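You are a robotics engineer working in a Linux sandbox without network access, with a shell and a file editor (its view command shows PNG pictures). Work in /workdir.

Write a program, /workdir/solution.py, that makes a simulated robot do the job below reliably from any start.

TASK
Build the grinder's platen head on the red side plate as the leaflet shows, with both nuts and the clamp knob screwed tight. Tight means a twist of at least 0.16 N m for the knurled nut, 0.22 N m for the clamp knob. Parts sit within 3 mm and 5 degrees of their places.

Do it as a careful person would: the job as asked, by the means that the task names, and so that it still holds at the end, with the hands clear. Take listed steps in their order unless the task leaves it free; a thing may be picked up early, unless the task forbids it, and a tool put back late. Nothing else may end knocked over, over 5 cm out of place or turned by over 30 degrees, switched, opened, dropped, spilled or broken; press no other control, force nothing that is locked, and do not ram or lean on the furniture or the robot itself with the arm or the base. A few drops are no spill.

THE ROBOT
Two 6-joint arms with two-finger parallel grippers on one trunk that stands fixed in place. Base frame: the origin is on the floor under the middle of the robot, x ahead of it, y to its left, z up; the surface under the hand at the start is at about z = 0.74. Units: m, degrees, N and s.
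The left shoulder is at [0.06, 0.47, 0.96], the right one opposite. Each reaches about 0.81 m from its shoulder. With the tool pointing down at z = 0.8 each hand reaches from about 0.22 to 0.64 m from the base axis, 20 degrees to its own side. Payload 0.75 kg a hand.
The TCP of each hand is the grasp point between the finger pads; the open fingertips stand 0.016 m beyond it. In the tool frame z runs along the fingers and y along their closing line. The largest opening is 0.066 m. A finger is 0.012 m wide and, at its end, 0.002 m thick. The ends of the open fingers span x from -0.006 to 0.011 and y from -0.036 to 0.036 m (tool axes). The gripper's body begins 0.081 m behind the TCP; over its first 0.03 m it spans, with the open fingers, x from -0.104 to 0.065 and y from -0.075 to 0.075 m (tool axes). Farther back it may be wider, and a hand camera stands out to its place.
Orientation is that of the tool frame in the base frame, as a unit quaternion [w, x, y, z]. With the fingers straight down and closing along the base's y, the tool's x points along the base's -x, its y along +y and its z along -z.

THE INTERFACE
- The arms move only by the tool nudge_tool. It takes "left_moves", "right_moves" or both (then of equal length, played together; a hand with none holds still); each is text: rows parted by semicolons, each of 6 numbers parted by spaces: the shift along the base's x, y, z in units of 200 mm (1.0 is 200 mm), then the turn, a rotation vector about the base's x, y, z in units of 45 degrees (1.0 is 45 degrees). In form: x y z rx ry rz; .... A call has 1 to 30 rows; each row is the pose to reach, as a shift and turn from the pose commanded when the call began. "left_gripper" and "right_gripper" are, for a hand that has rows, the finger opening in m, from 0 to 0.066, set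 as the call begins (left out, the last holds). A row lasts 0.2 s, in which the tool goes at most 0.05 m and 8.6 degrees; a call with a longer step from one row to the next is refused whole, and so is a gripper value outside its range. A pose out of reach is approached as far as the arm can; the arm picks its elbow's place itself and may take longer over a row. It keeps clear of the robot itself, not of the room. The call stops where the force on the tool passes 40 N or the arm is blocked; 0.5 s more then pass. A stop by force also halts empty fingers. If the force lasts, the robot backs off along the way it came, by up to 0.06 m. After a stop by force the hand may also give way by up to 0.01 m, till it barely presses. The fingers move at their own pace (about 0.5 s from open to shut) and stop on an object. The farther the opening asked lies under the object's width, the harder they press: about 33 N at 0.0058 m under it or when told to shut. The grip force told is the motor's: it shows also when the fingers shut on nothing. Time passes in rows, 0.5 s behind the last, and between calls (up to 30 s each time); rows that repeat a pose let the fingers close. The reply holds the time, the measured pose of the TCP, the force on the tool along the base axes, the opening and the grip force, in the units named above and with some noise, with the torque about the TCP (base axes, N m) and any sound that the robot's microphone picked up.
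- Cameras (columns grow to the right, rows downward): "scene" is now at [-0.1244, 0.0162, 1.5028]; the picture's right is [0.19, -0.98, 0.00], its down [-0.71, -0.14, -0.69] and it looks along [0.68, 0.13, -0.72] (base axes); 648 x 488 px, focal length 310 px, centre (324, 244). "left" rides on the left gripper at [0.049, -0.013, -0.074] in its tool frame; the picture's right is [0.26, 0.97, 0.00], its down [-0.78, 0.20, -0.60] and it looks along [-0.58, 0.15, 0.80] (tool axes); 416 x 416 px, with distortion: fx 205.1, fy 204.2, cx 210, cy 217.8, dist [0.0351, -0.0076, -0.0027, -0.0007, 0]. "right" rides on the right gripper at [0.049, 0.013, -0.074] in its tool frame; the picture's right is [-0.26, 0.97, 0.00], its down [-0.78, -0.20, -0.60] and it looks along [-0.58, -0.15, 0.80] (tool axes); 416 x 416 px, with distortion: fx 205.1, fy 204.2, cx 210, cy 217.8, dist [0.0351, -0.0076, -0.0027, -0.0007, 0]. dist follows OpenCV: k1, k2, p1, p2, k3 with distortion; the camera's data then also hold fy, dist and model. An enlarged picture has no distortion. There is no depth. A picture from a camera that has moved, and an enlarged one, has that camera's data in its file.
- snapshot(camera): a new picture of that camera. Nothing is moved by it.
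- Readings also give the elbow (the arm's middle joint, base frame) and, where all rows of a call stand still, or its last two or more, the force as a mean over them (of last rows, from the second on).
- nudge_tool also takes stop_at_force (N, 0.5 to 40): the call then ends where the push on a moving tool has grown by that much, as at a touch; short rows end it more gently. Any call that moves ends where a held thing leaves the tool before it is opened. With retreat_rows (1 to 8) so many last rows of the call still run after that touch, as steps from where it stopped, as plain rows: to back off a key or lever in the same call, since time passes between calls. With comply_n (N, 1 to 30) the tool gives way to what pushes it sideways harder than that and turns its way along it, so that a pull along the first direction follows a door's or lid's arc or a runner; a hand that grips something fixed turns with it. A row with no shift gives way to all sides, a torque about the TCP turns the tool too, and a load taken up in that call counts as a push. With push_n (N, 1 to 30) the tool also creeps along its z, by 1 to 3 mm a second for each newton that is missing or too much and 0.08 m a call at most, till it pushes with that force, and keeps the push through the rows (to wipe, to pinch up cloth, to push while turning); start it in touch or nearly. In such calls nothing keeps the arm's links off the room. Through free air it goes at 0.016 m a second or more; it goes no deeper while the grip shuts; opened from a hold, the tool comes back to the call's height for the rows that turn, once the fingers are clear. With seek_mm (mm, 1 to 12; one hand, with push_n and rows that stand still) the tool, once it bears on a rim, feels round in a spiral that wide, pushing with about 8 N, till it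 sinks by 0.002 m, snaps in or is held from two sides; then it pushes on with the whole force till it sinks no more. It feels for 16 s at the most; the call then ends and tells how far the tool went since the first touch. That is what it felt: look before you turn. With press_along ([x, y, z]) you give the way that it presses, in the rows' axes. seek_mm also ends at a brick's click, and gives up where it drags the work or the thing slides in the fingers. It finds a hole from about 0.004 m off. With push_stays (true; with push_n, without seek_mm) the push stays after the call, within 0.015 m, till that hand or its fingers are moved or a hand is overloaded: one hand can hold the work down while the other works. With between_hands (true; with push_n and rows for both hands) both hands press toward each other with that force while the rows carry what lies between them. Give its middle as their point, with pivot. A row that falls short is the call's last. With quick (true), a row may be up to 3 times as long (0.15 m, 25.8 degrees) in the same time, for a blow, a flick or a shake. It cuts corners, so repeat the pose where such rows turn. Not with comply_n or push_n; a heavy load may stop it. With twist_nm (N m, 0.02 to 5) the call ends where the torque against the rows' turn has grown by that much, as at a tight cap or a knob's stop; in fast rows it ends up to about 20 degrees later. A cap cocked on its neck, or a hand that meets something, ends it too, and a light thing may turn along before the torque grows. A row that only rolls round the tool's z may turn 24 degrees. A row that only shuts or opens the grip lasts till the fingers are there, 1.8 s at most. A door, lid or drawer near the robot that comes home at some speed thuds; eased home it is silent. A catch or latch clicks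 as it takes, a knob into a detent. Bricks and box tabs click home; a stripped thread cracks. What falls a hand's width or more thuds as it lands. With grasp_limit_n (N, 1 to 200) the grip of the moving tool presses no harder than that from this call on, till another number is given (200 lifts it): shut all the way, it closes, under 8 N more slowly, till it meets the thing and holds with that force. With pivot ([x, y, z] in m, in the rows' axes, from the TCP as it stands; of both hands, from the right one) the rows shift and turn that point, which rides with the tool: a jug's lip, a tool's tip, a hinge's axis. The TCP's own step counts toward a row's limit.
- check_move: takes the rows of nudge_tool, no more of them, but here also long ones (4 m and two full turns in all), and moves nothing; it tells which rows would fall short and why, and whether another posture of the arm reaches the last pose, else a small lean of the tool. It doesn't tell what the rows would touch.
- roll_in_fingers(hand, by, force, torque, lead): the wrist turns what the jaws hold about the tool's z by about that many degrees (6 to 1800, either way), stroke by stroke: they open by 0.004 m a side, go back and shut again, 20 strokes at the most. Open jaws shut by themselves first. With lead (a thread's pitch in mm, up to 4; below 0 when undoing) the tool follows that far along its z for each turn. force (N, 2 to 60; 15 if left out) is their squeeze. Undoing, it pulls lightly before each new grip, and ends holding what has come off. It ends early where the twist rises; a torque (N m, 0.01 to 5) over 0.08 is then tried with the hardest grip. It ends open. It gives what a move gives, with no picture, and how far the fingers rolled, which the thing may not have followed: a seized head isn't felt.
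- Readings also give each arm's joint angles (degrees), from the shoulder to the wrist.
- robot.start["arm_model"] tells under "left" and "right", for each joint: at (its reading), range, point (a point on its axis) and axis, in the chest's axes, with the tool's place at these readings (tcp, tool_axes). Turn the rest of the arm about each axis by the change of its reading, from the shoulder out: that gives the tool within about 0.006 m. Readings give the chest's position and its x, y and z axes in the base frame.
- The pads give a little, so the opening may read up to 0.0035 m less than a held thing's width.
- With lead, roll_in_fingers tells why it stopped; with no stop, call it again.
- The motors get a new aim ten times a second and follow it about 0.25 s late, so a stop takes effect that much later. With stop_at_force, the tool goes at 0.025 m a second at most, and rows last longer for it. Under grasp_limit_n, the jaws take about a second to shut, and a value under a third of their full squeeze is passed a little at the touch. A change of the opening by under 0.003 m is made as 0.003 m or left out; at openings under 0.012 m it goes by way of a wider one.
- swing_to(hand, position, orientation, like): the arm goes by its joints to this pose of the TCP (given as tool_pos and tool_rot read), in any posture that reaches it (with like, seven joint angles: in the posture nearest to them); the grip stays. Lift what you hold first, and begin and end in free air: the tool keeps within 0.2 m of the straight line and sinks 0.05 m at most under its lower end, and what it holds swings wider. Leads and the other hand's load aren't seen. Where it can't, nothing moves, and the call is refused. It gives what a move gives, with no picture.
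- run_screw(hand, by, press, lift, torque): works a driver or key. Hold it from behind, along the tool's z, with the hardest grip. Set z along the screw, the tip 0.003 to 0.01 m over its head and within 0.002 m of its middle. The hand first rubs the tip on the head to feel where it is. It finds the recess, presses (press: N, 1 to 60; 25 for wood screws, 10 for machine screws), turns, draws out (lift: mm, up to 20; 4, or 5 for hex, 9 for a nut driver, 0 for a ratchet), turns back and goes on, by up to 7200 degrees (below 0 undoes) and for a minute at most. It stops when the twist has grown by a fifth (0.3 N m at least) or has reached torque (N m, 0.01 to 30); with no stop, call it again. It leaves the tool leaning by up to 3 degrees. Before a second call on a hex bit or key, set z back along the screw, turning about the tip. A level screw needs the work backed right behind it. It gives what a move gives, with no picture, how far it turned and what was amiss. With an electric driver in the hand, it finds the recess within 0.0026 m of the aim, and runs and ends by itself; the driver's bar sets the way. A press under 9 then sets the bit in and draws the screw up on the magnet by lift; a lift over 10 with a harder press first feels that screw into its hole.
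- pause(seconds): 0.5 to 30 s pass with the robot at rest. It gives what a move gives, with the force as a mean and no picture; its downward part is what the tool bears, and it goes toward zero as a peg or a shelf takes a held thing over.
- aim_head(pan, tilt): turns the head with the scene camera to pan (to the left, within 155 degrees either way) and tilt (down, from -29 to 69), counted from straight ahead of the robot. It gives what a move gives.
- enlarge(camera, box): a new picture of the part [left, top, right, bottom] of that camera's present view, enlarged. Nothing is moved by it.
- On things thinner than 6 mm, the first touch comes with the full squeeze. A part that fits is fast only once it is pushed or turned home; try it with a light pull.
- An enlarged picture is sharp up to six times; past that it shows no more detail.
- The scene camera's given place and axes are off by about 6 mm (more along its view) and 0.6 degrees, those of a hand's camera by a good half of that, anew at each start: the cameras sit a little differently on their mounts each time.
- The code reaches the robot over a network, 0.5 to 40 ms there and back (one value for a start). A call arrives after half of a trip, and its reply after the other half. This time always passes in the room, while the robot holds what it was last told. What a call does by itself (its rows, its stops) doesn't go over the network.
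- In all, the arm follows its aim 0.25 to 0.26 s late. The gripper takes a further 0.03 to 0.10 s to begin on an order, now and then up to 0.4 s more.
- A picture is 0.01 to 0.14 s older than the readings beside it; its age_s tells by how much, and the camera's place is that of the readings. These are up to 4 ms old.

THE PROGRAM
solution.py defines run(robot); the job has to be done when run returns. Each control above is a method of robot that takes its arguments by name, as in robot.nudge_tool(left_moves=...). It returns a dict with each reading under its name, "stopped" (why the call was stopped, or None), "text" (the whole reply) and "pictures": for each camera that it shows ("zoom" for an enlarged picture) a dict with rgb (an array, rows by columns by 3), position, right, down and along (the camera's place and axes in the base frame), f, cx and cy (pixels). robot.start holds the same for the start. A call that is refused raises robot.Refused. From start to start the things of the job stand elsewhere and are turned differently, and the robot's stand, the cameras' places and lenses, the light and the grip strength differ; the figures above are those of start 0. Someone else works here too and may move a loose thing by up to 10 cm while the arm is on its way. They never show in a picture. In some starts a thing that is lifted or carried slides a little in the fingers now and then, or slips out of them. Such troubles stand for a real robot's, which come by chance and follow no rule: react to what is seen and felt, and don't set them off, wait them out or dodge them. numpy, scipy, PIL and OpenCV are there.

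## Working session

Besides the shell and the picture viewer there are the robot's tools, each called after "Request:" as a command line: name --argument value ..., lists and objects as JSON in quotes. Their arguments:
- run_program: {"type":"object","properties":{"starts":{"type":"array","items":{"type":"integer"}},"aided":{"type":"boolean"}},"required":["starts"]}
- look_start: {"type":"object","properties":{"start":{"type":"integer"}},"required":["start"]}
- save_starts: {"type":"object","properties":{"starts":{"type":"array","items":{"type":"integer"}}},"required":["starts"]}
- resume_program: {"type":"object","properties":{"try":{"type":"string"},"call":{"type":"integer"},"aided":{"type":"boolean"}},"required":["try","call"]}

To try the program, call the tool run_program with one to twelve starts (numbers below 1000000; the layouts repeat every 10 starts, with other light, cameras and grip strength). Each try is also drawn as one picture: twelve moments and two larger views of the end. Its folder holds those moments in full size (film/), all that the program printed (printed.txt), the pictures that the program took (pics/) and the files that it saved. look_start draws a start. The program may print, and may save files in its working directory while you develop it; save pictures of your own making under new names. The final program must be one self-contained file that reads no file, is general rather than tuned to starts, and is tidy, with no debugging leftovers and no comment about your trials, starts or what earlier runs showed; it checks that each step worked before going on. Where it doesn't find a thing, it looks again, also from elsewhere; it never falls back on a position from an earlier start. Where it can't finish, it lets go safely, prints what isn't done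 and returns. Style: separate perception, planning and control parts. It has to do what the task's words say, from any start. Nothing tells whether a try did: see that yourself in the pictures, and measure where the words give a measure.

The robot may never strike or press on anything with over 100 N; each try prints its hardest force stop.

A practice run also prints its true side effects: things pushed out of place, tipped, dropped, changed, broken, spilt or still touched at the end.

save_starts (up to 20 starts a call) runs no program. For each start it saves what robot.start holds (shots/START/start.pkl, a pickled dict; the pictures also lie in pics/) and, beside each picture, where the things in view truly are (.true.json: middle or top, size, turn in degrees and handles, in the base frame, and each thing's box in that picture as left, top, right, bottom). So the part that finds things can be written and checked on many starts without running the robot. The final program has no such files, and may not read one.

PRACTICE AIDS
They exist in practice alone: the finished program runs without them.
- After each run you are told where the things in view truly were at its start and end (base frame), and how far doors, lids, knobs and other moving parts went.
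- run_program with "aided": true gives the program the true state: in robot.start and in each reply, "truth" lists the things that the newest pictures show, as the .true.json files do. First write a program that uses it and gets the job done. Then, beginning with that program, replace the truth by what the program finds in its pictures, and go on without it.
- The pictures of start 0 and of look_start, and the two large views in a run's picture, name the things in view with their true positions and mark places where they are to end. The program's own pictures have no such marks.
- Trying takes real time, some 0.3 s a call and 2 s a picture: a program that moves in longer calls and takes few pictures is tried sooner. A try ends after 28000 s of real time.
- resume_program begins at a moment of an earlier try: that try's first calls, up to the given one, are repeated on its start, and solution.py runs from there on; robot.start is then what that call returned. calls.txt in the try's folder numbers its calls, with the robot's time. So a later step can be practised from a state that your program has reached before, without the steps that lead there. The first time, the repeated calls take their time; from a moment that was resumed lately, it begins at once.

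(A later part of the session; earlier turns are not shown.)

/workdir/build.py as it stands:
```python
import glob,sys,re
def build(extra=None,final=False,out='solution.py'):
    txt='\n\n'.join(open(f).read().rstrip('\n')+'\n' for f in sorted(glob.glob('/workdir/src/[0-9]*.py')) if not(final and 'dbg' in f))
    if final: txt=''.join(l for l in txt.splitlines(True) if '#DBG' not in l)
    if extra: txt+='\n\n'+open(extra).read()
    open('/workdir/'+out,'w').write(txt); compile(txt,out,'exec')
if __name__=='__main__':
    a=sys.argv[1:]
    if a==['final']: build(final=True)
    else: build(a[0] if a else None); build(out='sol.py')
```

```bash
cd /workdir && cat src/80_job.py
```

```text
# ======================================================================================
# Handling a part
# ======================================================================================

# Where the part is aimed beside its pin's axis, try by try.
OFFSETS = MM * np.array([[0, 0, 0], [0, 0, 0], [-1.2, 0, 0], [0.6, 1, 0], [0.6, -1, 0]])
MOST_DRIFT = MM * np.array([2, 2, 3])


class Handling:
    """One hand takes one part to one seat."""

    def __init__(self, cell, thing, carry, seat):
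        self.cell, self.thing, self.carry, self.seat = cell, thing, carry, seat
        self.arm, self.kind = cell.arms[carry.side], thing.kind
        self.origin = None      # the hand's pose for taking the part
        self.taken_at = None    # the joint angles as it took it
        self.aloft = False      # whether the part would fall if the hand let go
        self.offset = OFFSETS[0]
        self.height = 0.0       # how high above its goal the part is aimed
        self.drift = np.zeros(3)    # how far the hand ends beside its aim on the way down
        self.torques = []       # the twists read while screwing

    def run(self):
        self.cell.park(but=self.arm)
        height = self.thing.place[2] - self.seat.pose[2, 3]
        if self.seat.thread and proud(self.kind, self.thing.pose, self.seat) is not None:
            self.screw(self.take_up(np.clip(height, 0, self.seat.thread.travel)))
        else:
            self.pick()
            height = self.enter() if self.seat.entry else self.hover()
            if self.seat.thread:
                self.screw(height)
            else:
                self.lower(-1.5 * MM, 10 * MM)
                self.release()
        self.withdraw()

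    def hand_at(self, height):
        """The hand's pose that holds the part so high above its goal."""
        return frame(self.offset) @ raised(self.carry.goal, height) @ inverse(self.arm.held)

    def check_grip(self):
        if not -5 * MM < self.arm.opening - grip_width(self.kind) < 3 * MM:
            raise Trouble("the %s is not held properly" % self.kind.name)

    def look_in_hand(self):
        """Measures how the part lies in the fingers."""
        arm, thing = self.arm, self.thing
        thing.pose = arm.tips @ arm.held
        self.check_grip()
        seen = self.cell.look_at(arm, thing, 3 * MM, freedom(2 * MM, 2 * MM, 1.5 * DEG, 2 * DEG))
        if seen.quality < 0.78:
            slid = self.cell.look_at(arm, thing, 6 * MM, freedom(4 * MM, 4 * MM, 3 * DEG, 3 * DEG),
                                     drop=thing.skin[:, 2].max() - arm.tips[2, 3])
            seen = slid if slid.quality > seen.quality + 0.05 else seen
        if seen.quality < 0.5:
            raise Trouble("the %s is not seen in the fingers" % self.kind.name)
        thing.pose, arm.held = seen.pose, inverse(arm.tips) @ seen.pose
        true_pose(arm, thing)  #DBG

    def look_at_seat(self, height):
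        """How far the part's rim stands above its seat, which is expected to be by height."""
        self.thing.pose = raised(self.carry.goal, height)
        for doubt in (self.kind.mass > 0, True):
            if doubt:
                self.cell.fix(self.arm)
            seen = self.cell.look_at(self.arm, self.thing, 3 * MM, freedom(2 * MM, 4 * MM, 2 * DEG, 0))
            true_pose(None, self.thing)  #DBG
            above = proud(self.kind, seen.pose, self.seat) if seen.score > 0.55 else None
            if above is not None and abs(above - height) < 2 * MM:
                break
        if above is None:
            raise Trouble("the %s is not seen at its seat" % self.kind.name)
        return above

    def pick(self):
        arm, thing, carry, kind = self.arm, self.thing, self.carry, self.kind
        thing.pose = carry.source
        self.origin = thing.pose @ carry.approach
        rise = thing.skin[:, 2].max() - self.origin[2, 3]
        self.cell.travel(arm, raised(self.origin, rise + 2 * HOVER), carry.opening)
        spread = freedom(5 * MM, 3 * MM, 3 * DEG if lean(thing.pose) > 0.5 * DEG else 0, 6 * DEG)
        for slack, least, height in ((12 * MM, 0.55, 8 * MM), (3 * MM, 0.45, 4 * MM)):
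            seen = self.cell.look_at(arm, thing, slack, spread)
            if seen.score < least:
                raise Trouble("the %s is not where it was" % kind.name)
            thing.pose, self.origin = seen.pose, seen.pose @ carry.approach
            arm.settle(raised(self.origin, rise + height), 1.2 * MM, 3 * MM)
        arm.line(self.origin)
        there = arm.settle(self.origin, 1.3 * MM, max(1.0 * MM, kind.height / 20))
        say(" at grasp", difference(arm.tips, self.origin)[:3] * 1000)  #DBG
        if not there:
            raise Trouble("the fingers did not get round the %s" % kind.name)
        arm.grip(0.0)
        say(" gripped", arm.opening * 1000, arm.reply[arm.side + "_gripper_force"], difference(arm.tips, self.origin)[:3] * 1000)  #DBG
        arm.load, arm.held = thing, inverse(arm.tips) @ self.origin @ inverse(carry.grasp)
        self.check_grip()
        arm.burden, self.aloft, self.taken_at = kind.mass, True, arm.joints
        arm.line(raised(arm.tips, 25 * MM), 5 * MM, free=False)
        self.look_in_hand()
        if arm.burden and thing.leaning:
            self.level_off()

    def level_off(self):
        """Draws a heavy part that was tipped to be reached nearer, so that it is carried level."""
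        arm, thing = self.arm, self.thing
        level = frame(thing.place + 15 * MM * UP) @ turn(2, heading(thing.pose))
        pose = within_reach(arm.calibration, level @ inverse(arm.held), HEAVY_RESERVE)
        if clearances(apply(pose @ arm.held, self.kind.skin), self.cell.bench.obstacles(thing)).min() > 10 * MM:
            self.cell.travel(arm, pose)

    def carry_over(self, height):
        """Takes the part to a height over its goal, and on after one jolt that leaves it in the fingers."""
        try:
            self.cell.travel(self.arm, self.hand_at(height))
        except Stopped:
            self.arm.grip(0.0)
            self.look_in_hand()
            self.cell.travel(self.arm, self.hand_at(height))

    def release(self):
        arm = self.arm
        if arm.burden:
            arm.burden = 0.0
            arm.line(arm.tips, free=False)
        self.thing.pose = arm.tips @ arm.held
        arm.grip(self.carry.opening)
        arm.load, self.aloft = None, False

    def aim_at(self, height):
        """The pose to aim at so that the part ends so high above its goal, given the hand's drift."""
        self.height = height
        return frame(-self.drift) @ self.hand_at(height)

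    def step(self, poses):
        """Goes on through the poses; returns by how much the part then misses its aim."""
        self.arm.follow(poses, free=False, onward=True)
        miss = difference(self.arm.tips, self.hand_at(self.height))[:3]
        say("  wiggle" if len(poses) == 10 else "  lower", self.height * 1000, miss * 1000, "drift", self.drift * 1000, self.arm.opening * 1000)  #DBG
        return miss

    def sink(self, height):
        return self.step(between(self.aim_at(self.height), self.aim_at(height), 3.2 * MM, DEG))

    def wiggle(self, radius):
        circle, middle = lathe([(radius / MM, 0)], sides=8), self.aim_at(self.height)
        return self.step([frame(shift) @ middle for shift in (*circle, circle[0])] + [middle])

    def lower(self, end, stride):
        """Lowers the part to a height over its goal, wiggling it where it binds; returns where it got to."""
        for height in np.linspace(self.height, end, int(np.ceil((self.height - end) / stride)) + 1)[1:]:
            miss = self.sink(height)
            for radius in (1.5 * MM, 3 * MM):
                if self.seat.entry and miss[2] > 3 * MM + max(-height, 0):
                    miss = self.wiggle(radius)
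            if miss[2] > 6 * MM or np.linalg.norm(miss[:2]) > 4 * MM:
                break
        return (self.arm.tips @ self.arm.held)[2, 3] - self.carry.goal[2, 3]

    def line_up(self, level):
        """Comes down through free air to just above a level, and anew until the part ends in line."""
        for attempt in range(8):
            self.arm.line(self.aim_at(level + HOVER))
            miss = self.sink(level + 1.5 * MM)
            if np.linalg.norm(miss[:2]) < (0.55 + 0.08 * attempt) * MM and abs(miss[2]) < 2.5 * MM:
                break
            self.drift = np.clip(self.drift + 0.3 * miss, -MOST_DRIFT, MOST_DRIFT)
        say(" at entry", miss * 1000)  #DBG
        true_pose(self.arm, self.thing)  #DBG

    def hover(self):
        """Brings the part over a spot on the table; returns its height then."""
        self.carry_over(HOVER)
        self.look_in_hand()
        self.arm.settle(self.aim_at(6 * MM), 3 * MM, 3 * MM)
        return self.height

    def start_on(self):
        """Tries once to start the part onto its pin; returns its height then, or infinity if it is not on."""
        seat, level = self.seat, gate(self.kind, self.seat)
        self.arm.settle(self.aim_at(seat.entry + HOVER), 1.5 * MM, 3 * MM)
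        if self.lower(level + HOVER, 13 * MM) > level + HOVER + 6 * MM:
            return np.inf
        self.line_up(level)
        if seat.thread:
            self.sink(seat.thread.travel - 3.5 * MM)
            return self.catch(seat.thread.travel)
        height, held = self.lower(level - 6.5 * MM, 4.1 * MM), self.arm.held
        if height > level - 3.7 * MM:
            return np.inf
        self.look_in_hand()
        if lean(self.thing.pose) > 8 * DEG:
            return np.inf
        self.arm.held = held
        return height

    def enter(self):
        """Brings the part over its pin and starts it onto that; returns its height then."""
        arm, seat = self.arm, self.seat
        self.carry_over(seat.entry + HOVER)
        doubtful = self.kind is NUT and not self.thing.top_known
        for self.offset in OFFSETS[:2] if doubtful else OFFSETS:
            self.cell.fix(arm, close=apply(seat.pose, block((-35, 35), (-35, 35), (-10, seat.entry / MM))))
            self.look_in_hand()
            try:
                height = self.start_on()
            except Stopped:
                self.check_grip()
                height = np.inf
            if np.isfinite(height):
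                self.aloft = False
                return height
            say(" RETRY")  #DBG
            rise = seat.pose[2, 3] + seat.entry + HOVER - (arm.tips @ arm.held)[2, 3]
            arm.line(raised(arm.tips, rise), 5 * MM)
        raise (UpsideDown if doubtful else Trouble)("the %s does not go on" % self.kind.name)

    def withdraw(self):
        """Lifts the open hand off a part that it has put down, and checks the part's seat."""
        arm, thing = self.arm, self.thing
        thing.pose = self.carry.goal
        top = max(thing.skin[:, 2].max(), thing.place[2] + self.seat.entry)
        arm.line(raised(arm.tips, top + HOVER - arm.tips[2, 3]), 10 * MM)
        if self.seat.entry:
            if self.look_at_seat(0.0) > SEATED:
                raise Trouble("the %s is not seated" % self.kind.name)
            thing.state = "fitted"

    def put_back(self):
        arm = self.arm
        arm.local, origin = np.eye(4), arm.calibration.tips(self.taken_at)
        if apart(arm.tips[:3, 3], origin[:3, 3]) > 10 * MM:
            self.cell.travel(arm, within_reach(arm.calibration, raised(origin, 25 * MM)))
        arm.settle(within_reach(arm.calibration, raised(origin, 14 * MM)))
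        arm.line(raised(origin, 1 * MM), 4 * MM, free=False)

    def break_off(self, trouble):
        """Takes a held part back to where it came from, lets go and lifts the hand."""
        arm, thing, bench = self.arm, self.thing, self.cell.bench
        if arm.load:
            arm.grip(0.0)
            if arm.opening < 2 * MM:
                arm.burden = 0.0
            elif self.aloft and self.taken_at is not None:
                if isinstance(trouble, OutOfReach):
                    self.cell.lift_clear(arm)
                with suppress(OutOfReach):
                    self.put_back()
            self.release()
        if isinstance(trouble, UpsideDown) and self.taken_at is not None:
            thing.pose = frame((*thing.place[:2], self.carry.source[2, 3])) @ self.kind.ends[1]
            thing.top_known = True
        elif thing.state == "loose":
            level = PLATE_TOP if bench.over_plate(thing.middle) else PEG_SEAT
            thing.pose = frame((*thing.place[:2], level)) @ turn(2, heading(thing.pose))
            thing.state, thing.top_known = "lost", False
            bench.misses += [self.origin] * (self.origin is not None)
        self.cell.lift_clear(arm)

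    # ---- screwing -----------------------------------------------------------------------

    def regrip(self, height):
        arm = self.arm
        arm.settle(raised(self.carry.goal, height) @ self.carry.grasp, 1.5 * MM, 2.5 * MM)
        arm.grip(0.0)
        arm.load, arm.held = self.thing, inverse(self.carry.grasp)
        self.check_grip()

    def stroke(self, pose, angle, piece, limit):
        """Turns the held part clockwise from a pose, piece by piece, until the twist passes the limit.

        Returns the angle that was turned and the greatest twist beyond that of free running.
        """
        arm, pieces, twisting = self.arm, int(np.ceil(angle / piece)), 0.0
        for angles in np.linspace(0, angle, pieces * int(piece / (6 * DEG)) + 1)[1:].reshape(pieces, -1):
            arm.follow([pose @ turn(2, -turned) @ inverse(arm.held) for turned in angles], free=False)
            self.torques.append(arm.reply[arm.side + "_ft_torque"][2])
            twisting = max(twisting, self.torques[-1] - min(np.median(self.torques), 0.12))
            if twisting > limit:
                break
        return angles[-1], twisting

    def wind_back(self, height, angle):
        """Lets go and turns the hand back by the angle of the last stroke."""
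        self.release()
        self.thing.pose = raised(self.carry.goal, height)
        self.arm.follow([self.thing.pose @ turn(2, back) @ self.carry.grasp
                         for back in np.linspace(-angle, 0, int(angle / (7 * DEG)) + 2)])

    def catch(self, height):
        """Gives the part a stroke and a light pull. Lets go only if the thread holds it down.

        Returns the part's height on its thread, or infinity if it came up.
        """
        arm, thread = self.arm, self.seat.thread
        pose = frame(self.offset) @ raised(self.carry.goal, height - 4 * MM)
        angle, _ = self.stroke(pose, self.carry.stroke, 37 * DEG, thread.torque)
        pressed = arm.tips
        arm.line(raised(pressed, 10 * MM), 3 * MM, free=False)
        say("  pull", angle / DEG, difference(arm.tips, pressed)[:3] * 1000, np.round(self.torques[-3:], 2).tolist())  #DBG
        if arm.tips[2, 3] - pressed[2, 3] > 5.5 * MM:
            self.aloft = True
            return np.inf
        arm.line(pressed, 3 * MM, free=False)
        height = max(height - thread.pitch * angle / (2 * np.pi), 0.0)
        self.wind_back(height, angle)
        return height

    def take_up(self, height):
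        """Goes on with a part that is on its pin already; returns its height on the thread."""
        grasp = raised(self.carry.goal, height) @ self.carry.grasp
        self.cell.travel(self.arm, raised(grasp, self.kind.height - HOLDS[self.kind] + 2 * HOVER), self.carry.opening)
        self.cell.fix(self.arm)
        self.regrip(height)
        height = self.catch(height)
        return height if np.isfinite(height) else self.enter()

    def screw(self, height):
        """Runs the part down its thread from a height, stroke by stroke, until it is tight."""
        thread = self.seat.thread
        turned, free, stiff, firm = 0.0, 0.0, 0, 0
        for count in range(90):
            self.regrip(height)
            pose = raised(self.carry.goal, height - 1.5 * MM)
            if stiff:
                angle, twisting = self.stroke(pose, 26 * DEG, 13 * DEG, 1.6 * thread.torque)
            else:
                piece = (37 if height > 1.2 * thread.pitch else 19) * DEG
                angle, twisting = self.stroke(pose, self.carry.stroke, piece, 0.6 * thread.torque)
            free = 0.0 if twisting > 0.6 * thread.torque else free + angle
            stiff, firm = (stiff + (not free), firm + (twisting > thread.torque)) if free < 70 * DEG else (0, 0)
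            turned += angle
            height = max(height - thread.pitch * angle / (2 * np.pi), 0.0)
            say("  stroke", count, height * 1000, angle / DEG, np.round(self.torques[-3:], 2).tolist(), stiff, firm, self.arm.opening * 1000, [(t['centre'], t['yaw'], t['tilt']) for t in TRUTH.get('now', []) if NAMES.get(t['name']) is self.kind and apart(t['centre'], self.seat.pose[:3, 3]) < 0.03])  #DBG
            self.wind_back(height, angle)
            if firm >= 5 or stiff >= 12:
                if not firm:
                    print("The %s is at its stop, but its twist reads low." % self.kind.name)
                return
            if count % 5 == 4:
                above = self.look_at_seat(height)
                height = max(above, 0.0) if abs(above - height) > 2.5 * MM else height
            if turned * thread.pitch / (2 * np.pi) > 1.6 * thread.travel:
                break
        raise Trouble("the %s did not come tight" % self.kind.name)


# ======================================================================================
# The job
# ======================================================================================

MOST_TROUBLES = 8       # in one step


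def carry_on(cell, kind, seat, search):
    """The handling that next brings a part of this kind nearer to the seat; None once one is on it."""
    bench = cell.bench
    for thing in bench.having("lost", kind):
        search.find(thing)
        if thing.state == "fitted":
            return None
    things = bench.having("loose", kind)
    things = ([thing for thing in things if proud(kind, thing.pose, seat) is not None]
              or [thing for thing in things if thing.leaning or bench.over_plate(thing.middle)] or things)
    calibrations = {side: arm.calibration for side, arm in cell.arms.items()}
    thing, carry, goal = choose_carry(calibrations, bench, things, seat)
    say("CARRY", kind.name, carry.side, "cost", float(carry.cost), "tilt", 180 - lean(carry.grasp) / DEG, 180 - lean(carry.source @ carry.approach) / DEG, "from", carry.source[:3, 3] * 1000, lean(carry.source) / DEG, "to", carry.goal[:3, 3] * 1000, lean(carry.goal) / DEG, heading(carry.goal) / DEG, "stroke", carry.stroke / DEG)  #DBG
    return Handling(cell, thing, carry, goal)


def bring(cell, kind, seat):
    """Gets a part of this kind onto its seat, and tries anew after each trouble."""
    search, handling, troubles = Search(cell, seat), None, []
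    for _ in range(4 * MOST_TROUBLES):
        try:
            if handling:
                handling.break_off(troubles[-1])
                handling = None
            if len(troubles) >= MOST_TROUBLES or sum(isinstance(each, Missing) for each in troubles) >= 2:
                break
            handling = carry_on(cell, kind, seat, search)
            if handling:
                handling.run()
            if not handling or handling.thing.state == "fitted":
                return
            handling = None
        except (Trouble, cell.robot.Refused) as trouble:
            troubles.append(trouble)
            say("TROUBLE", trouble)  #DBG
            checkpoint(cell, 'trouble')  #DBG
    raise Trouble(troubles[-1] if troubles else "the %s does not get there" % kind.name)


def assemble(cell):
    """Takes the leaflet's steps in their order; returns those that are not done."""
    steps = assembly_steps(cell.bench.plate)
    for done, (kind, _, seat) in enumerate(steps):
        if done < len(cell.bench.having("fitted")): continue  #DBG
        checkpoint(cell, kind.name.replace(' ', ''))  #DBG
        try:
            bring(cell, kind, seat)
        except Trouble as trouble:
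            print("Stopped: %s." % trouble)
            return steps[done:]
    checkpoint(cell, 'end')  #DBG
    return []


def run(robot):
    robot = Spy(robot)  #DBG
    cell = Cell(robot)
    try:
        cell.prepare()
    except (Trouble, robot.Refused) as trouble:
        print("Not done: nothing is assembled, as %s." % trouble)
        return
    left = assemble(cell)
    for kind, where, _ in left:
        print("Not done: the %s %s." % (kind.name, where))
    if not left:
        print("The platen head is built.")
    with suppress(Trouble, robot.Refused):
        cell.park()
```

```bash
cd /workdir && cat src/60_control.py src/50_planning.py
```

```text
# ======================================================================================
# Control
# ======================================================================================

# How far each joint sags and sticks: by itself, per N m of the arm's weight and per N m of a load.
SAG = np.array([[0, 0, 0, 0, 0, 0], [0, 0.145, 0.14, 0.8, 0.8, 0], [0, 0.26, 0.08, 0.3, 0.3, 0]]) * DEG
STICTION = np.array([[0.27, 0.29, 0.42, 0.05, 0.15, 0.2], [0, 0.055, 0, 0, 0, 0], [0, 0.09, 0.03, 0, 0, 0]]) * DEG
LEARNING_RATES = np.array([0.4, 0.55, 0.25, 0.12, 0.12, 0.12])


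def reading_pose(reply, side):
    w, x, y, z = reply[side + "_tool_rot"]
    return frame(reply[side + "_tool_pos"], Rotation.from_quat([x, y, z, w]).as_matrix())


class Camera:
    """Takes enlarged pictures of places in the room."""

    def __init__(self, robot, name):
        self.robot, self.name = robot, name
        self.lens = View(robot.start["pictures"][name])
        self.gains = white_balance(self.lens)

    def photo(self, eye, points=None):
        """A view that holds the points, or the whole picture, for a camera that is at eye."""
        size = self.lens.size.astype(float)
        box = np.r_[0, 0, size]
        if points is not None:
            pixels = np.clip(self.lens.project(apply(inverse(eye), points)), 0, size)
            half = size / 2 * np.clip((np.ptp(pixels, axis=0) / size).max(), 1 / 6, 1)
            middle = np.clip((pixels.min(0) + pixels.max(0)) / 2, half, size - half)
            box = np.clip(np.r_[middle - half, middle + half], 0, np.r_[size, size])
        reply = self.robot.enlarge(camera=self.name, box=box.round(1).tolist())
        return View(reply["pictures"]["zoom"], self.gains)


class Arm:
    """Moves a hand's fingertips to true poses, allowing for sag and friction in the joints."""

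    def __init__(self, robot, side):
        self.robot, self.side = robot, side
        self.kinematics = Kinematics(side)
        self.camera = Camera(robot, side)
        tool = reading_pose(robot.start, side)
        self.calibration = Calibration(self.kinematics, inverse(tool) @ self.camera.lens.eye)
        self.local = np.eye(4)      # a correction that holds near the last sighting
        self.leads = np.zeros((2, 6))       # learned extra aim of each joint, going down and up
        self.burden = 0.0           # the mass that the hand bears
        self.load = None            # the part in the hand
        self.held = None            # its pose in the frame of the fingertips
        self.take(robot.start)
        self.aim = self.joints
        self.course = self.joints, np.zeros(6)      # the last target and the way each joint went
        self.sure = False           # whether the aim is known to be the robot's own

    def take(self, reply):
        """Takes in the readings. The tool's pose is told more finely than the joint angles."""
        rough = np.delete(reply[self.side + "_joint angles"], 2) * DEG
        weights = np.array([10.0] * 3 + [0.75] * 3)
        slopes = self.kinematics.jacobian(rough) * weights[:, None]
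        miss = difference(reading_pose(reply, self.side), self.kinematics.tool(rough)) * weights
        self.joints = rough + np.linalg.solve(slopes.T @ slopes + np.eye(6), slopes.T @ miss)
        self.opening = reply[self.side + "_opening"]
        self.reply = reply

    @property
    def eye(self):
        return self.local @ self.calibration.camera(self.joints)

    @property
    def tips(self):
        return self.eye @ self.calibration.tips_in_camera

    def joints_for(self, tips):
        return self.calibration.joints(inverse(self.local) @ tips)

    def aim_for(self, joints, ways=np.zeros(6)):
        """The aim that brings the joints to these angles, each moving its way (-1, 0 or 1)."""
        torques = np.array([np.ones(6), self.kinematics.weight_torques(joints),
                            -9.81 * self.burden * self.kinematics.jacobian(joints)[2]])
        lead = self.leads.mean(0) + ways * (self.leads[1] - self.leads[0]) / 2
        return joints - (SAG * torques).sum(0) + ways * (STICTION * np.abs(torques)).sum(0) + lead

    def swing(self, tips):
        """Goes to a pose in free air by an absolute order, after which the aim is known."""
        joints = self.aim_for(self.joints_for(tips))
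        tool = self.kinematics.tool(joints)
        x, y, z, w = Rotation.from_matrix(tool[:3, :3]).as_quat().tolist()
        try:
            self.take(self.robot.swing_to(hand=self.side, position=tool[:3, 3].tolist(),
                                          orientation=[w, x, y, z],
                                          like=(np.insert(joints, 2, 0) / DEG).tolist()))
        except self.robot.Refused:
            return
        self.sure = not self.reply["stopped"]
        self.aim = joints if self.sure else self.joints

    def send(self, aims, opening=None):
        """Plays the joint aims as rows."""
        options = {} if opening is None else {self.side + "_gripper": float(opening)}
        path, last = [], self.aim
        for aim in aims:
            step = difference(self.kinematics.tool(aim), self.kinematics.tool(last))
            count = int(max(np.linalg.norm(step[:3]) / 0.045, np.linalg.norm(step[3:]) / (8 * DEG))) + 1
            path += [last + (aim - last) * k / count for k in range(1, count + 1)]
            last = aim
        for k in range(0, len(path), 30):
            origin = self.kinematics.tool(self.aim)
            rows = [difference(self.kinematics.tool(aim), origin) / np.repeat([0.2, 45 * DEG], 3)
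                    for aim in path[k:k + 30]]
            moves = "; ".join(" ".join("%.6f" % value for value in row) for row in rows)
            self.take(self.robot.nudge_tool(**{self.side + "_moves": moves}, **options))
            self.aim = path[k:k + 30][-1]
            self.sure &= "out of reach" not in self.reply["text"]
            if self.reply["stopped"]:
                self.aim, self.sure = self.joints, False
                raise Stopped("the %s hand was stopped: %s" % (self.side, self.reply["stopped"]))

    def follow(self, poses, free=True, opening=None, onward=False):
        """Moves the fingertips through the poses, one a row; free if nothing is touched.

        Onward, it goes on from where the last move was to end, so that no joint turns back.
        """
        last, ways = self.course if onward else (self.joints, np.zeros(6))
        start, aims = self.joints, []
        for pose in poses:
            target = self.joints_for(pose)
            if reserve(target) < -2 * DEG:
                raise OutOfReach("a pose is out of the %s arm's reach" % self.side)
            moving = np.abs(target - last) > 0.04 * DEG
            ways, last = np.where(moving, np.sign(target - last), ways), np.where(moving, target, last)
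            aims.append(self.aim_for(last, ways))
        aims += [aims[-1], aims[-1], self.aim_for(last)] if free else [aims[-1]]
        self.course = last, ways * (not free)
        self.send(aims, opening)
        note("follow", side=self.side, start=start, q=self.joints, target=last, aim=self.aim, ways=ways, droop=self.leads.mean(0), leads=self.leads, stiction=np.abs(self.aim_for(last, ways) - self.aim_for(last)), burden=self.burden, n=len(poses), free=free, err=difference(self.tips, poses[-1]), reply=self.reply)  #DBG
        if free and self.sure:
            short = np.clip(last - self.joints, -0.5 * DEG, 0.5 * DEG) * [ways < 0, ways > 0]
            self.leads = np.clip(0.97 * self.leads + LEARNING_RATES * short, -0.6 * DEG, 0.6 * DEG)

    def line(self, pose, step=8 * MM, free=True):
        self.follow(between(self.tips, pose, step, 3 * DEG), free)

    def settle(self, pose, level=0.9 * MM, vertical=2 * MM):
        """Goes straight to a pose in free air, and again until it is near enough."""
        for attempt in range(7):
            miss = difference(pose, self.tips)
            error = max(np.linalg.norm(miss[:2]) / level, abs(miss[2]) / vertical,
                        np.linalg.norm(miss[3:]) / (0.8 * DEG))
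            if error < 1 + 0.15 * max(attempt - 2, 0):
                return True
            self.line(pose)
        self.sure = False
        return error < 3

    def grip(self, opening):
        self.send([self.aim] * 4, opening)

    def photo(self, points=None, screens=()):
        view = self.camera.photo(self.eye, points)
        view.eye = self.eye
        view.screens = hand_shape(self.opening).at(self.tips).solids + list(screens)
        return view
# ======================================================================================
# Planning
# ======================================================================================

WIDEST = 0.066
HOVER = 16 * MM
SEATED = 2.8 * MM               # how far the rim of a seated part may seem to stand proud
CRUISE = TABLE + 105 * MM       # above every loose part
LOW_CRUISE = TABLE + 25 * MM    # a heavy part is not lifted higher than it has to be
HEAVY_RESERVE = 14 * DEG        # nor is it carried on a stretched arm
LONGEST_STROKE = 150 * DEG
HOPELESS = 1000                 # the cost of a plan that would run into something

# The pitch of a thread, how far a part runs down it and the twist that makes the part tight.
Thread = namedtuple("Thread", "pitch travel torque")
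THREADS = {NUT: Thread(1.5 * MM, 9 * MM, 0.16), KNOB: Thread(1.25 * MM, 7.5 * MM, 0.22)}

# How high above a part's underside the fingertips hold it.
HOLDS = {SPACER: 3.5 * MM, BEARING: 4.3 * MM, SLEEVE: 20 * MM, BLACK_WHEEL: 26 * MM,
         BLUE_WHEEL: 26 * MM, WASHER: 0, NUT: 2.5 * MM, KNOB: 63 * MM, PLATEN: 42 * MM}

# A goal for a part: its pose there, how far above that it starts onto its pin, and its thread.
# A spot on the table has no pin.
Seat = namedtuple("Seat", "pose entry thread")

# How a hand carries a part: the part's poses at both ends; the hand's pose in the part's frame
# as the fingers shut and as they hold it; their opening; the angle of one stroke of screwing.
Carry = namedtuple("Carry", "cost side source goal approach grasp opening stroke")


def assembly_steps(plate):
    """The leaflet's steps in their order, as (kind, where, seat)."""
    def seat(kind, where, height, pin):
        return Seat(plate @ frame(where + UP * height), pin - height, THREADS.get(kind))

    wheels = {"left": BLACK_WHEEL, "right": BLUE_WHEEL}
    steps = []
    for kind, height in ((SPACER, 0), (BEARING, 12), (SLEEVE, 22), (None, 16),
                         (BEARING, 58), (WASHER, 68), (NUT, 73.5)):
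        for side, axle in AXLES.items():
            part = kind or wheels[side]
            steps.append((part, "on the %s axle" % side, seat(part, axle, height * MM, AXLE_TOP)))
    return steps + [(PLATEN, "on its pins", seat(PLATEN, STUD, 0, STUD_TOP)),
                    (KNOB, "on the stud", seat(KNOB, STUD, PLATEN_FOOT, STUD_TOP))]


def proud(kind, pose, seat):
    """How far a part's rim stands above where it should, if the part is on the seat's pin."""
    if apart(pose[:3, 3], seat.pose[:3, 3]) > 5.5 * MM or lean(pose) > 15 * DEG:
        return None
    return pose[2, 3] - seat.pose[2, 3] + min(kind.radius, 16 * MM) * np.sin(lean(pose))


def gate(kind, seat):
    """The height above its seat at which a part has to be in line; a wheel's is that of its bearing."""
    return 6 * MM if kind in (BLACK_WHEEL, BLUE_WHEEL) else seat.entry


def grip_width(kind):
    return 6 * MM if kind is PLATEN else 2 * kind.radius


def hand_pose(position, azimuth, tilt):
    """Fingers down, the camera looking toward the azimuth, the tips leaning that way by tilt."""
    return frame(position) @ turn(2, azimuth) @ turn(1, np.pi - tilt)


def bearing_to(calibration, place):
    """The azimuth of a place as seen from an arm's shoulder."""
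    x, y, _ = place - calibration.kinematics.shoulder
    return np.arctan2(y, x)


def clearances(points, solids, margins=0.0):
    """How far the points, less their margins, stay beside or above each solid."""
    return np.array([((points @ planes[:, :3].T + planes[:, 3])[:, planes[:, 2] > -0.5].max(1) - margins).min()
                     for planes in solids])


def ring_grasp(kind, tilt):
    """The hand's pose, in a round part's frame, with the fingers at this angle to its axis."""
    if abs(tilt) > 120 * DEG:
        return kind.ends[-1] @ ring_grasp(kind, np.copysign(np.pi, tilt) - tilt)
    if abs(tilt) > 60 * DEG:
        return hand_pose(kind.middle + (np.sign(tilt) * min(kind.radius - 4 * MM, 8 * MM), 0, 0), 0, tilt)
    pad, most = min((kind.height - HOLDS[kind]) / 2, 6 * MM), kind.radius - 5.5 * MM
    return hand_pose((np.clip(pad * np.tan(tilt), -most, most), 0, HOLDS[kind] + 4 * MM * abs(np.sin(tilt))),
                     0, tilt)


class Planner:
    """Finds the least awkward way for one arm to carry one part to a seat."""

    def __init__(self, side, calibration, bench, thing):
        self.side, self.calibration, self.thing, self.misses = side, calibration, thing, bench.misses
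        self.obstacles = bench.obstacles(thing)
        self.opening = min(max(grip_width(thing.kind) + 14 * MM, 32 * MM), WIDEST)
        self.points = hand_points(self.opening)
        self.margins = np.minimum(3 * MM - 0.12 * self.points[:, 2], 10 * MM)
        self.takes = {}

    def cost(self, pose, rise, ease):
        """How awkward a hand pose is, with the way up from it; ease is the reserve to aim at."""
        if pose[2, 2] > -np.cos(57 * DEG) or abs(pose[2, 1]) > 0.5:
            return np.inf
        spare = min(reserve(self.calibration.joints(raised(pose, height))) for height in (0, rise))
        if spare < 4 * DEG:
            return np.inf
        body = apply(pose, self.points)
        cuts = -clearances(body, self.obstacles, self.margins)
        crowding = (np.maximum(cuts, 0) / (2 * MM)) ** 2 + (np.maximum(cuts - 5 * MM, 0) / (0.3 * MM)) ** 2
        overhang = max(body[:, 0].max() - max(pose[0, 3] + 0.04, 0.62), 0)
        return crowding.sum() + (max(ease - spare, 0) / (6 * DEG)) ** 2 + (overhang / 0.025) ** 2

    def take_cost(self, pose):
        again = sum(12 * np.exp(-np.sum((difference(pose, miss) / np.repeat([20 * MM, 25 * DEG], 3)) ** 2))
                    for miss in self.misses)
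        return again + self.cost(pose, self.thing.skin[:, 2].max() - pose[2, 3] + 2 * HOVER, 22 * DEG)

    def put_cost(self, pose, seat):
        return self.cost(pose, seat.entry + HOVER, (36 if seat.entry else 22) * DEG)

    def turn_cost(self, pose):
        """The cost of fingers that do not close level, or not across the arm's line."""
        aside = np.angle(complex(pose[1, 1], -pose[0, 1]) / np.exp(1j * bearing_to(self.calibration, pose[:3, 3])))
        return (aside / (60 * DEG)) ** 2 + (pose[2, 1] / 0.1) ** 2

    def best_source(self, tilt):
        """The cost and the frame in which a round part is best taken."""
        if tilt not in self.takes:
            grasp = ring_grasp(self.thing.kind, tilt)
            poses = [self.thing.pose @ end @ turn(2, roll)
                     for end in self.thing.ends for roll in np.arange(0, 360, 10) * DEG]
            self.takes[tilt] = min(((self.take_cost(pose @ grasp) + self.turn_cost(pose @ grasp), pose)
                                    for pose in poses), key=first)
        return self.takes[tilt]

    def best_goal(self, grasp, seat):
        """The cost, the pose and the stroke for a round part at its seat."""
        centre = frame(apply(seat.pose, self.thing.kind.middle))
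        bearing = bearing_to(self.calibration, centre[:3, 3])
        asides = span((120 if seat.entry else 180) * DEG, 10 * DEG)
        poses = [centre @ turn(2, bearing + aside) @ inverse(centre) @ seat.pose for aside in asides]
        costs = np.array([self.put_cost(pose @ grasp, seat) + self.turn_cost(pose @ grasp) for pose in poses])
        if lean(seat.pose) > 45 * DEG:      # with a top toward the shoulder, it can be stood up next
            costs += 30 * (1 - np.cos(len(self.thing.ends) * (asides - np.pi)))
        counts = range(4, int(round(LONGEST_STROKE / (10 * DEG))) + 1) if seat.thread else (0,)
        cost, last, count = min((costs[k - count:k + 1].max() + (count and (20 / count) ** 2), k, count)
                                for count in counts for k in range(count, len(costs)))
        return cost, poses[last], count * 10 * DEG

    def ring_plans(self, seat):
        tilts, best = (0, 8, 15, 22, 29, 36, -10), np.inf
        if lean(seat.pose) > 45 * DEG:
            tilts = (90, -90, 70, -70, 110, -110, 132, -132, 138, -138)
        elif self.thing.leaning:
            tilts = (0, 12, -12, 24, -24, 36, -36, 42, -42, 48, -48, 54, -54)
        for tilt in np.array(tilts) * DEG:
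            grasp = ring_grasp(self.thing.kind, tilt)
            slant = ((np.pi - lean(seat.pose @ grasp)) / (10 * DEG)) ** 2
            take, source = self.best_source(tilt) if slant < best else (np.inf, None)
            if take + slant < best:
                put, goal, stroke = self.best_goal(grasp, seat)
                best = min(best, take + put + slant)
                yield Carry(take + put + slant, self.side, source, goal, grasp, grasp, self.opening, stroke)

    def platen_plans(self, seat):
        """The fingers pinch the platen's face; to reach farther, they may tip it as they shut."""
        pinch, source = np.array([PLATEN_FACE, 0, HOLDS[PLATEN]]), self.thing.pose
        for azimuth, tilt in grid((90, -90), (-10, 0, 10, 20, 30, 40, 48)) * DEG:
            grasp = hand_pose(pinch, azimuth, tilt)
            put = self.put_cost(seat.pose @ grasp, seat) + (tilt / (15 * DEG)) ** 2
            for tip in np.array([0, 7, 14, 21, 28]) * DEG:
                approach = frame(pinch) @ turn(1, -tip) @ frame(-pinch) @ grasp
                cost = put + self.take_cost(source @ approach) + (tip / (5 * DEG)) ** 2
                yield Carry(cost, self.side, source, seat.pose, approach, grasp, self.opening, 0.0)

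    def plan(self, seat):
        plans = self.platen_plans if self.thing.kind is PLATEN else self.ring_plans
        return min(plans(seat), key=first, default=Carry(np.inf, *[None] * 7))


def staging_seats(bench, thing):
    """Bare spots on the table to stand a part on; either hand gets at the first of them."""
    kind, spots = thing.kind, bench.free_spots
    room = spots[:, 2] - kind.radius
    for other in bench.having("loose"):
        if other is not thing:
            room = np.minimum(room, apart(spots[:, None], other.skin).min(1) - kind.radius)
    crowding = (np.maximum(50 * MM - room, 0) / (10 * MM)) ** 2
    reach = np.hypot(spots[:, 0] - 0.06, np.abs(spots[:, 1]) + 0.47)
    strays = [np.maximum(reach - 0.53, 0) / 0.02]
    strays += [apart(spots, (0.38, y)) / 0.05 for y in (-0.33, -0.15, 0.15, 0.33)]
    return [Seat(frame((*spots[np.argmin(crowding + stray ** 2), :2], TABLE)), 0.0, None) for stray in strays]


def lying(kind, seat):
    """The seat of a round part that lies on its side on a spot."""
    return seat._replace(pose=raised(seat.pose, kind.radius) @ turn(1, 90 * DEG) @ frame(-kind.middle))


def carries(calibrations, bench, thing, seats):
    """The better arm's carry of a part to each of these seats."""
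    planners = [Planner(side, calibration, bench, thing) for side, calibration in calibrations.items()]
    return [min((planner.plan(seat) for planner in planners), key=first) for seat in seats]


def choose_carry(calibrations, bench, things, seat):
    """Which of these parts goes next, how and where to.

    An upright part goes to the seat, or to a spot where the other hand can take it over.
    One that is not upright is stood up on a spot, or first laid there the right way round.
    """
    options = []
    for thing in things:
        spots = staging_seats(bench, thing)
        goals, stops, delay = [seat], spots[:1], 25
        if thing.leaning and proud(thing.kind, thing.pose, seat) is None:
            goals, stops, delay = spots, [lying(thing.kind, spot) for spot in spots], 70
        options += [(carry.cost, thing, carry, goal)
                    for carry, goal in zip(carries(calibrations, bench, thing, goals), goals)]
        if min(map(first, options)) < delay:
            continue
        rest = replace(bench, things=[other for other in bench.things if other is not thing], misses=[])
        for carry, stop in zip(carries(calibrations, bench, thing, stops), stops):
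            if carry.cost + delay < min(map(first, options)):
                onward = min(carries(calibrations, rest, replace(thing, pose=carry.goal), goals), key=first)
                options.append((carry.cost + delay + min(onward.cost, HOPELESS / 2), thing, carry, stop))
    cost, thing, carry, goal = min(options, key=first)
    if cost > HOPELESS:
        raise Trouble("no hand gets at the %s" % thing.kind.name)
    return thing, carry, goal


def vantage(calibration, obstacles, target, distance, earlier):
    """The cost and the pose of a hand that points at a target and sees it, unlike earlier eyes."""
    options, points = [(np.inf, None)], hand_points(WIDEST)
    probes = target + block((-10, 10), (-10, 10), (5,))
    seen_from = [(eye - target) / np.linalg.norm(eye - target) for eye in earlier]
    for aside, tilt, back in grid(span(120, 30), (-10, 5, 20, 35, 50), (0, 40, 100)) * (DEG, DEG, MM):
        pose = hand_pose(target, bearing_to(calibration, target) + aside, tilt) @ frame(-(distance + back) * UP)
        spare = reserve(calibration.joints(pose))
        body = apply(pose, points)
        if spare > 6 * DEG and body[:, 0].max() < LEAFLET and clearances(body, obstacles).min() > 15 * MM:
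            eye = (pose @ inverse(calibration.tips_in_camera))[:3, 3]
            ray = (eye - target) / np.linalg.norm(eye - target)
            cost = (20 * hidden(eye, probes, obstacles, 0).mean() + ((tilt - 15 * DEG) / (25 * DEG)) ** 2
                    + (aside / (80 * DEG)) ** 2 + (max(20 * DEG - spare, 0) / (8 * DEG)) ** 2 + back / (20 * MM)
                    + sum(8 * np.exp(8 * (ray @ other - 1)) for other in seen_from))
            options.append((cost, pose))
    return min(options, key=first)


def within_reach(calibration, pose, spare=3 * DEG):
    """The pose, drawn toward the shoulder until the joints have this reserve."""
    angle = bearing_to(calibration, pose[:3, 3])
    inward = -np.array([np.cos(angle), np.sin(angle), 0])
    for _ in range(40):
        lack = spare - reserve(calibration.joints(pose))
        if lack <= 0:
            break
        pose = frame(inward * min(0.4 + 0.3 * lack / DEG, 8) * MM) @ pose
    return pose


def route(calibration, obstacles, points, start, goal, heavy):
    """Hand poses that lead up from the start, over everything in the way and down to the goal."""
    def climb(pose, top):
        heights = np.linspace(0, top - pose[2, 3], int((top - pose[2, 3]) / (15 * MM)) + 2)
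        return [pose] + [within_reach(calibration, raised(pose, height), spare) for height in heights[1:]]

    cruise, spare = (LOW_CRUISE, HEAVY_RESERVE) if heavy else (CRUISE, 3 * DEG)
    begin, end = calibration.joints(start), calibration.joints(goal)
    count = int(max(np.linalg.norm(goal[:3, 3] - start[:3, 3]) / 0.03,
                    np.abs(end - begin).max() / (6 * DEG))) + 1
    arc = [calibration.tips(begin + (end - begin) * k / count) for k in range(count + 1)]
    hang = max(pose[2, 3] - apply(pose, points)[:, 2].min() for pose in arc)
    for floor in np.arange(cruise + hang, 1.08, 10 * MM):
        heights = np.maximum(np.linspace(start[2, 3], goal[2, 3], count + 1), floor)
        way = [within_reach(calibration, raised(pose, height - pose[2, 3]), spare)
               for pose, height in zip(arc, heights)]
        steps = [pose for a, b in zip(way, way[1:]) for pose in between(a, b, 12 * MM, 6 * DEG)]
        if all(clearances(apply(pose, points), obstacles).min() > 12 * MM for pose in steps):
            break
    return climb(start, heights[0])[1:] + way + climb(goal, heights[-1])[::-1]
```

```bash
cd /workdir && python3 build.py && cp -r src src_034 && python3 lint.py | cut -c1-160 | tail -5; cat x11.py; cat rs.py
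```

```text
unused globals ['restore']
unused methods [] unused attrs []
foreign attrs ['BORDER_REPLICATE', 'CC_STAT_AREA', 'GaussianBlur', 'INTER_LINEAR', 'LINE_AA', 'SCATTER', 'SPREAD', 'T', '_replace', 'abs', 'add', 'aim_head', 'a
long lines [(2191, 126), (2192, 143), (2198, 155), (2212, 131), (2217, 241), (2236, 148), (2237, 142), (2249, 136)]
def main(job):
    for a in job.arms.values():
        a.sure = False
        if a.load:
            thing = a.load; a.load = None; a.burden = 0.0; a.grip(0.04)
            thing.state, thing.top_known, thing.pose = 'lost', False, frame((*thing.place[:2], PEG_SEAT))
    kind, where, seat = assembly_steps(job.bench.plate)[len(job.bench.having('fitted'))]
    bring(job, kind, seat)
    job.park()
"""rs.py RUN CALL extra.py : builds solution.py that restores the checkpoint and calls main(job)"""
import sys,glob,base64,zlib,build
run,call,extra=sys.argv[1:4]
f=glob.glob('/workdir/runs/%s*/ck%04d_*.pkl'%(run,int(call)))[0]
blob=base64.b64encode(zlib.compress(open(f,'rb').read())).decode()
open('/tmp/extra.py','w').write(open(extra).read()+'''

BLOB = %r
def run(robot):
    robot = Spy(robot)
    try:
        main(restore(robot, BLOB))
    except Trouble as t:
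        print("Not done:", t)
    finally:
        save()
'''%blob)
build.build('/tmp/extra.py'); build.build(out='sol.py'); print(f)
```

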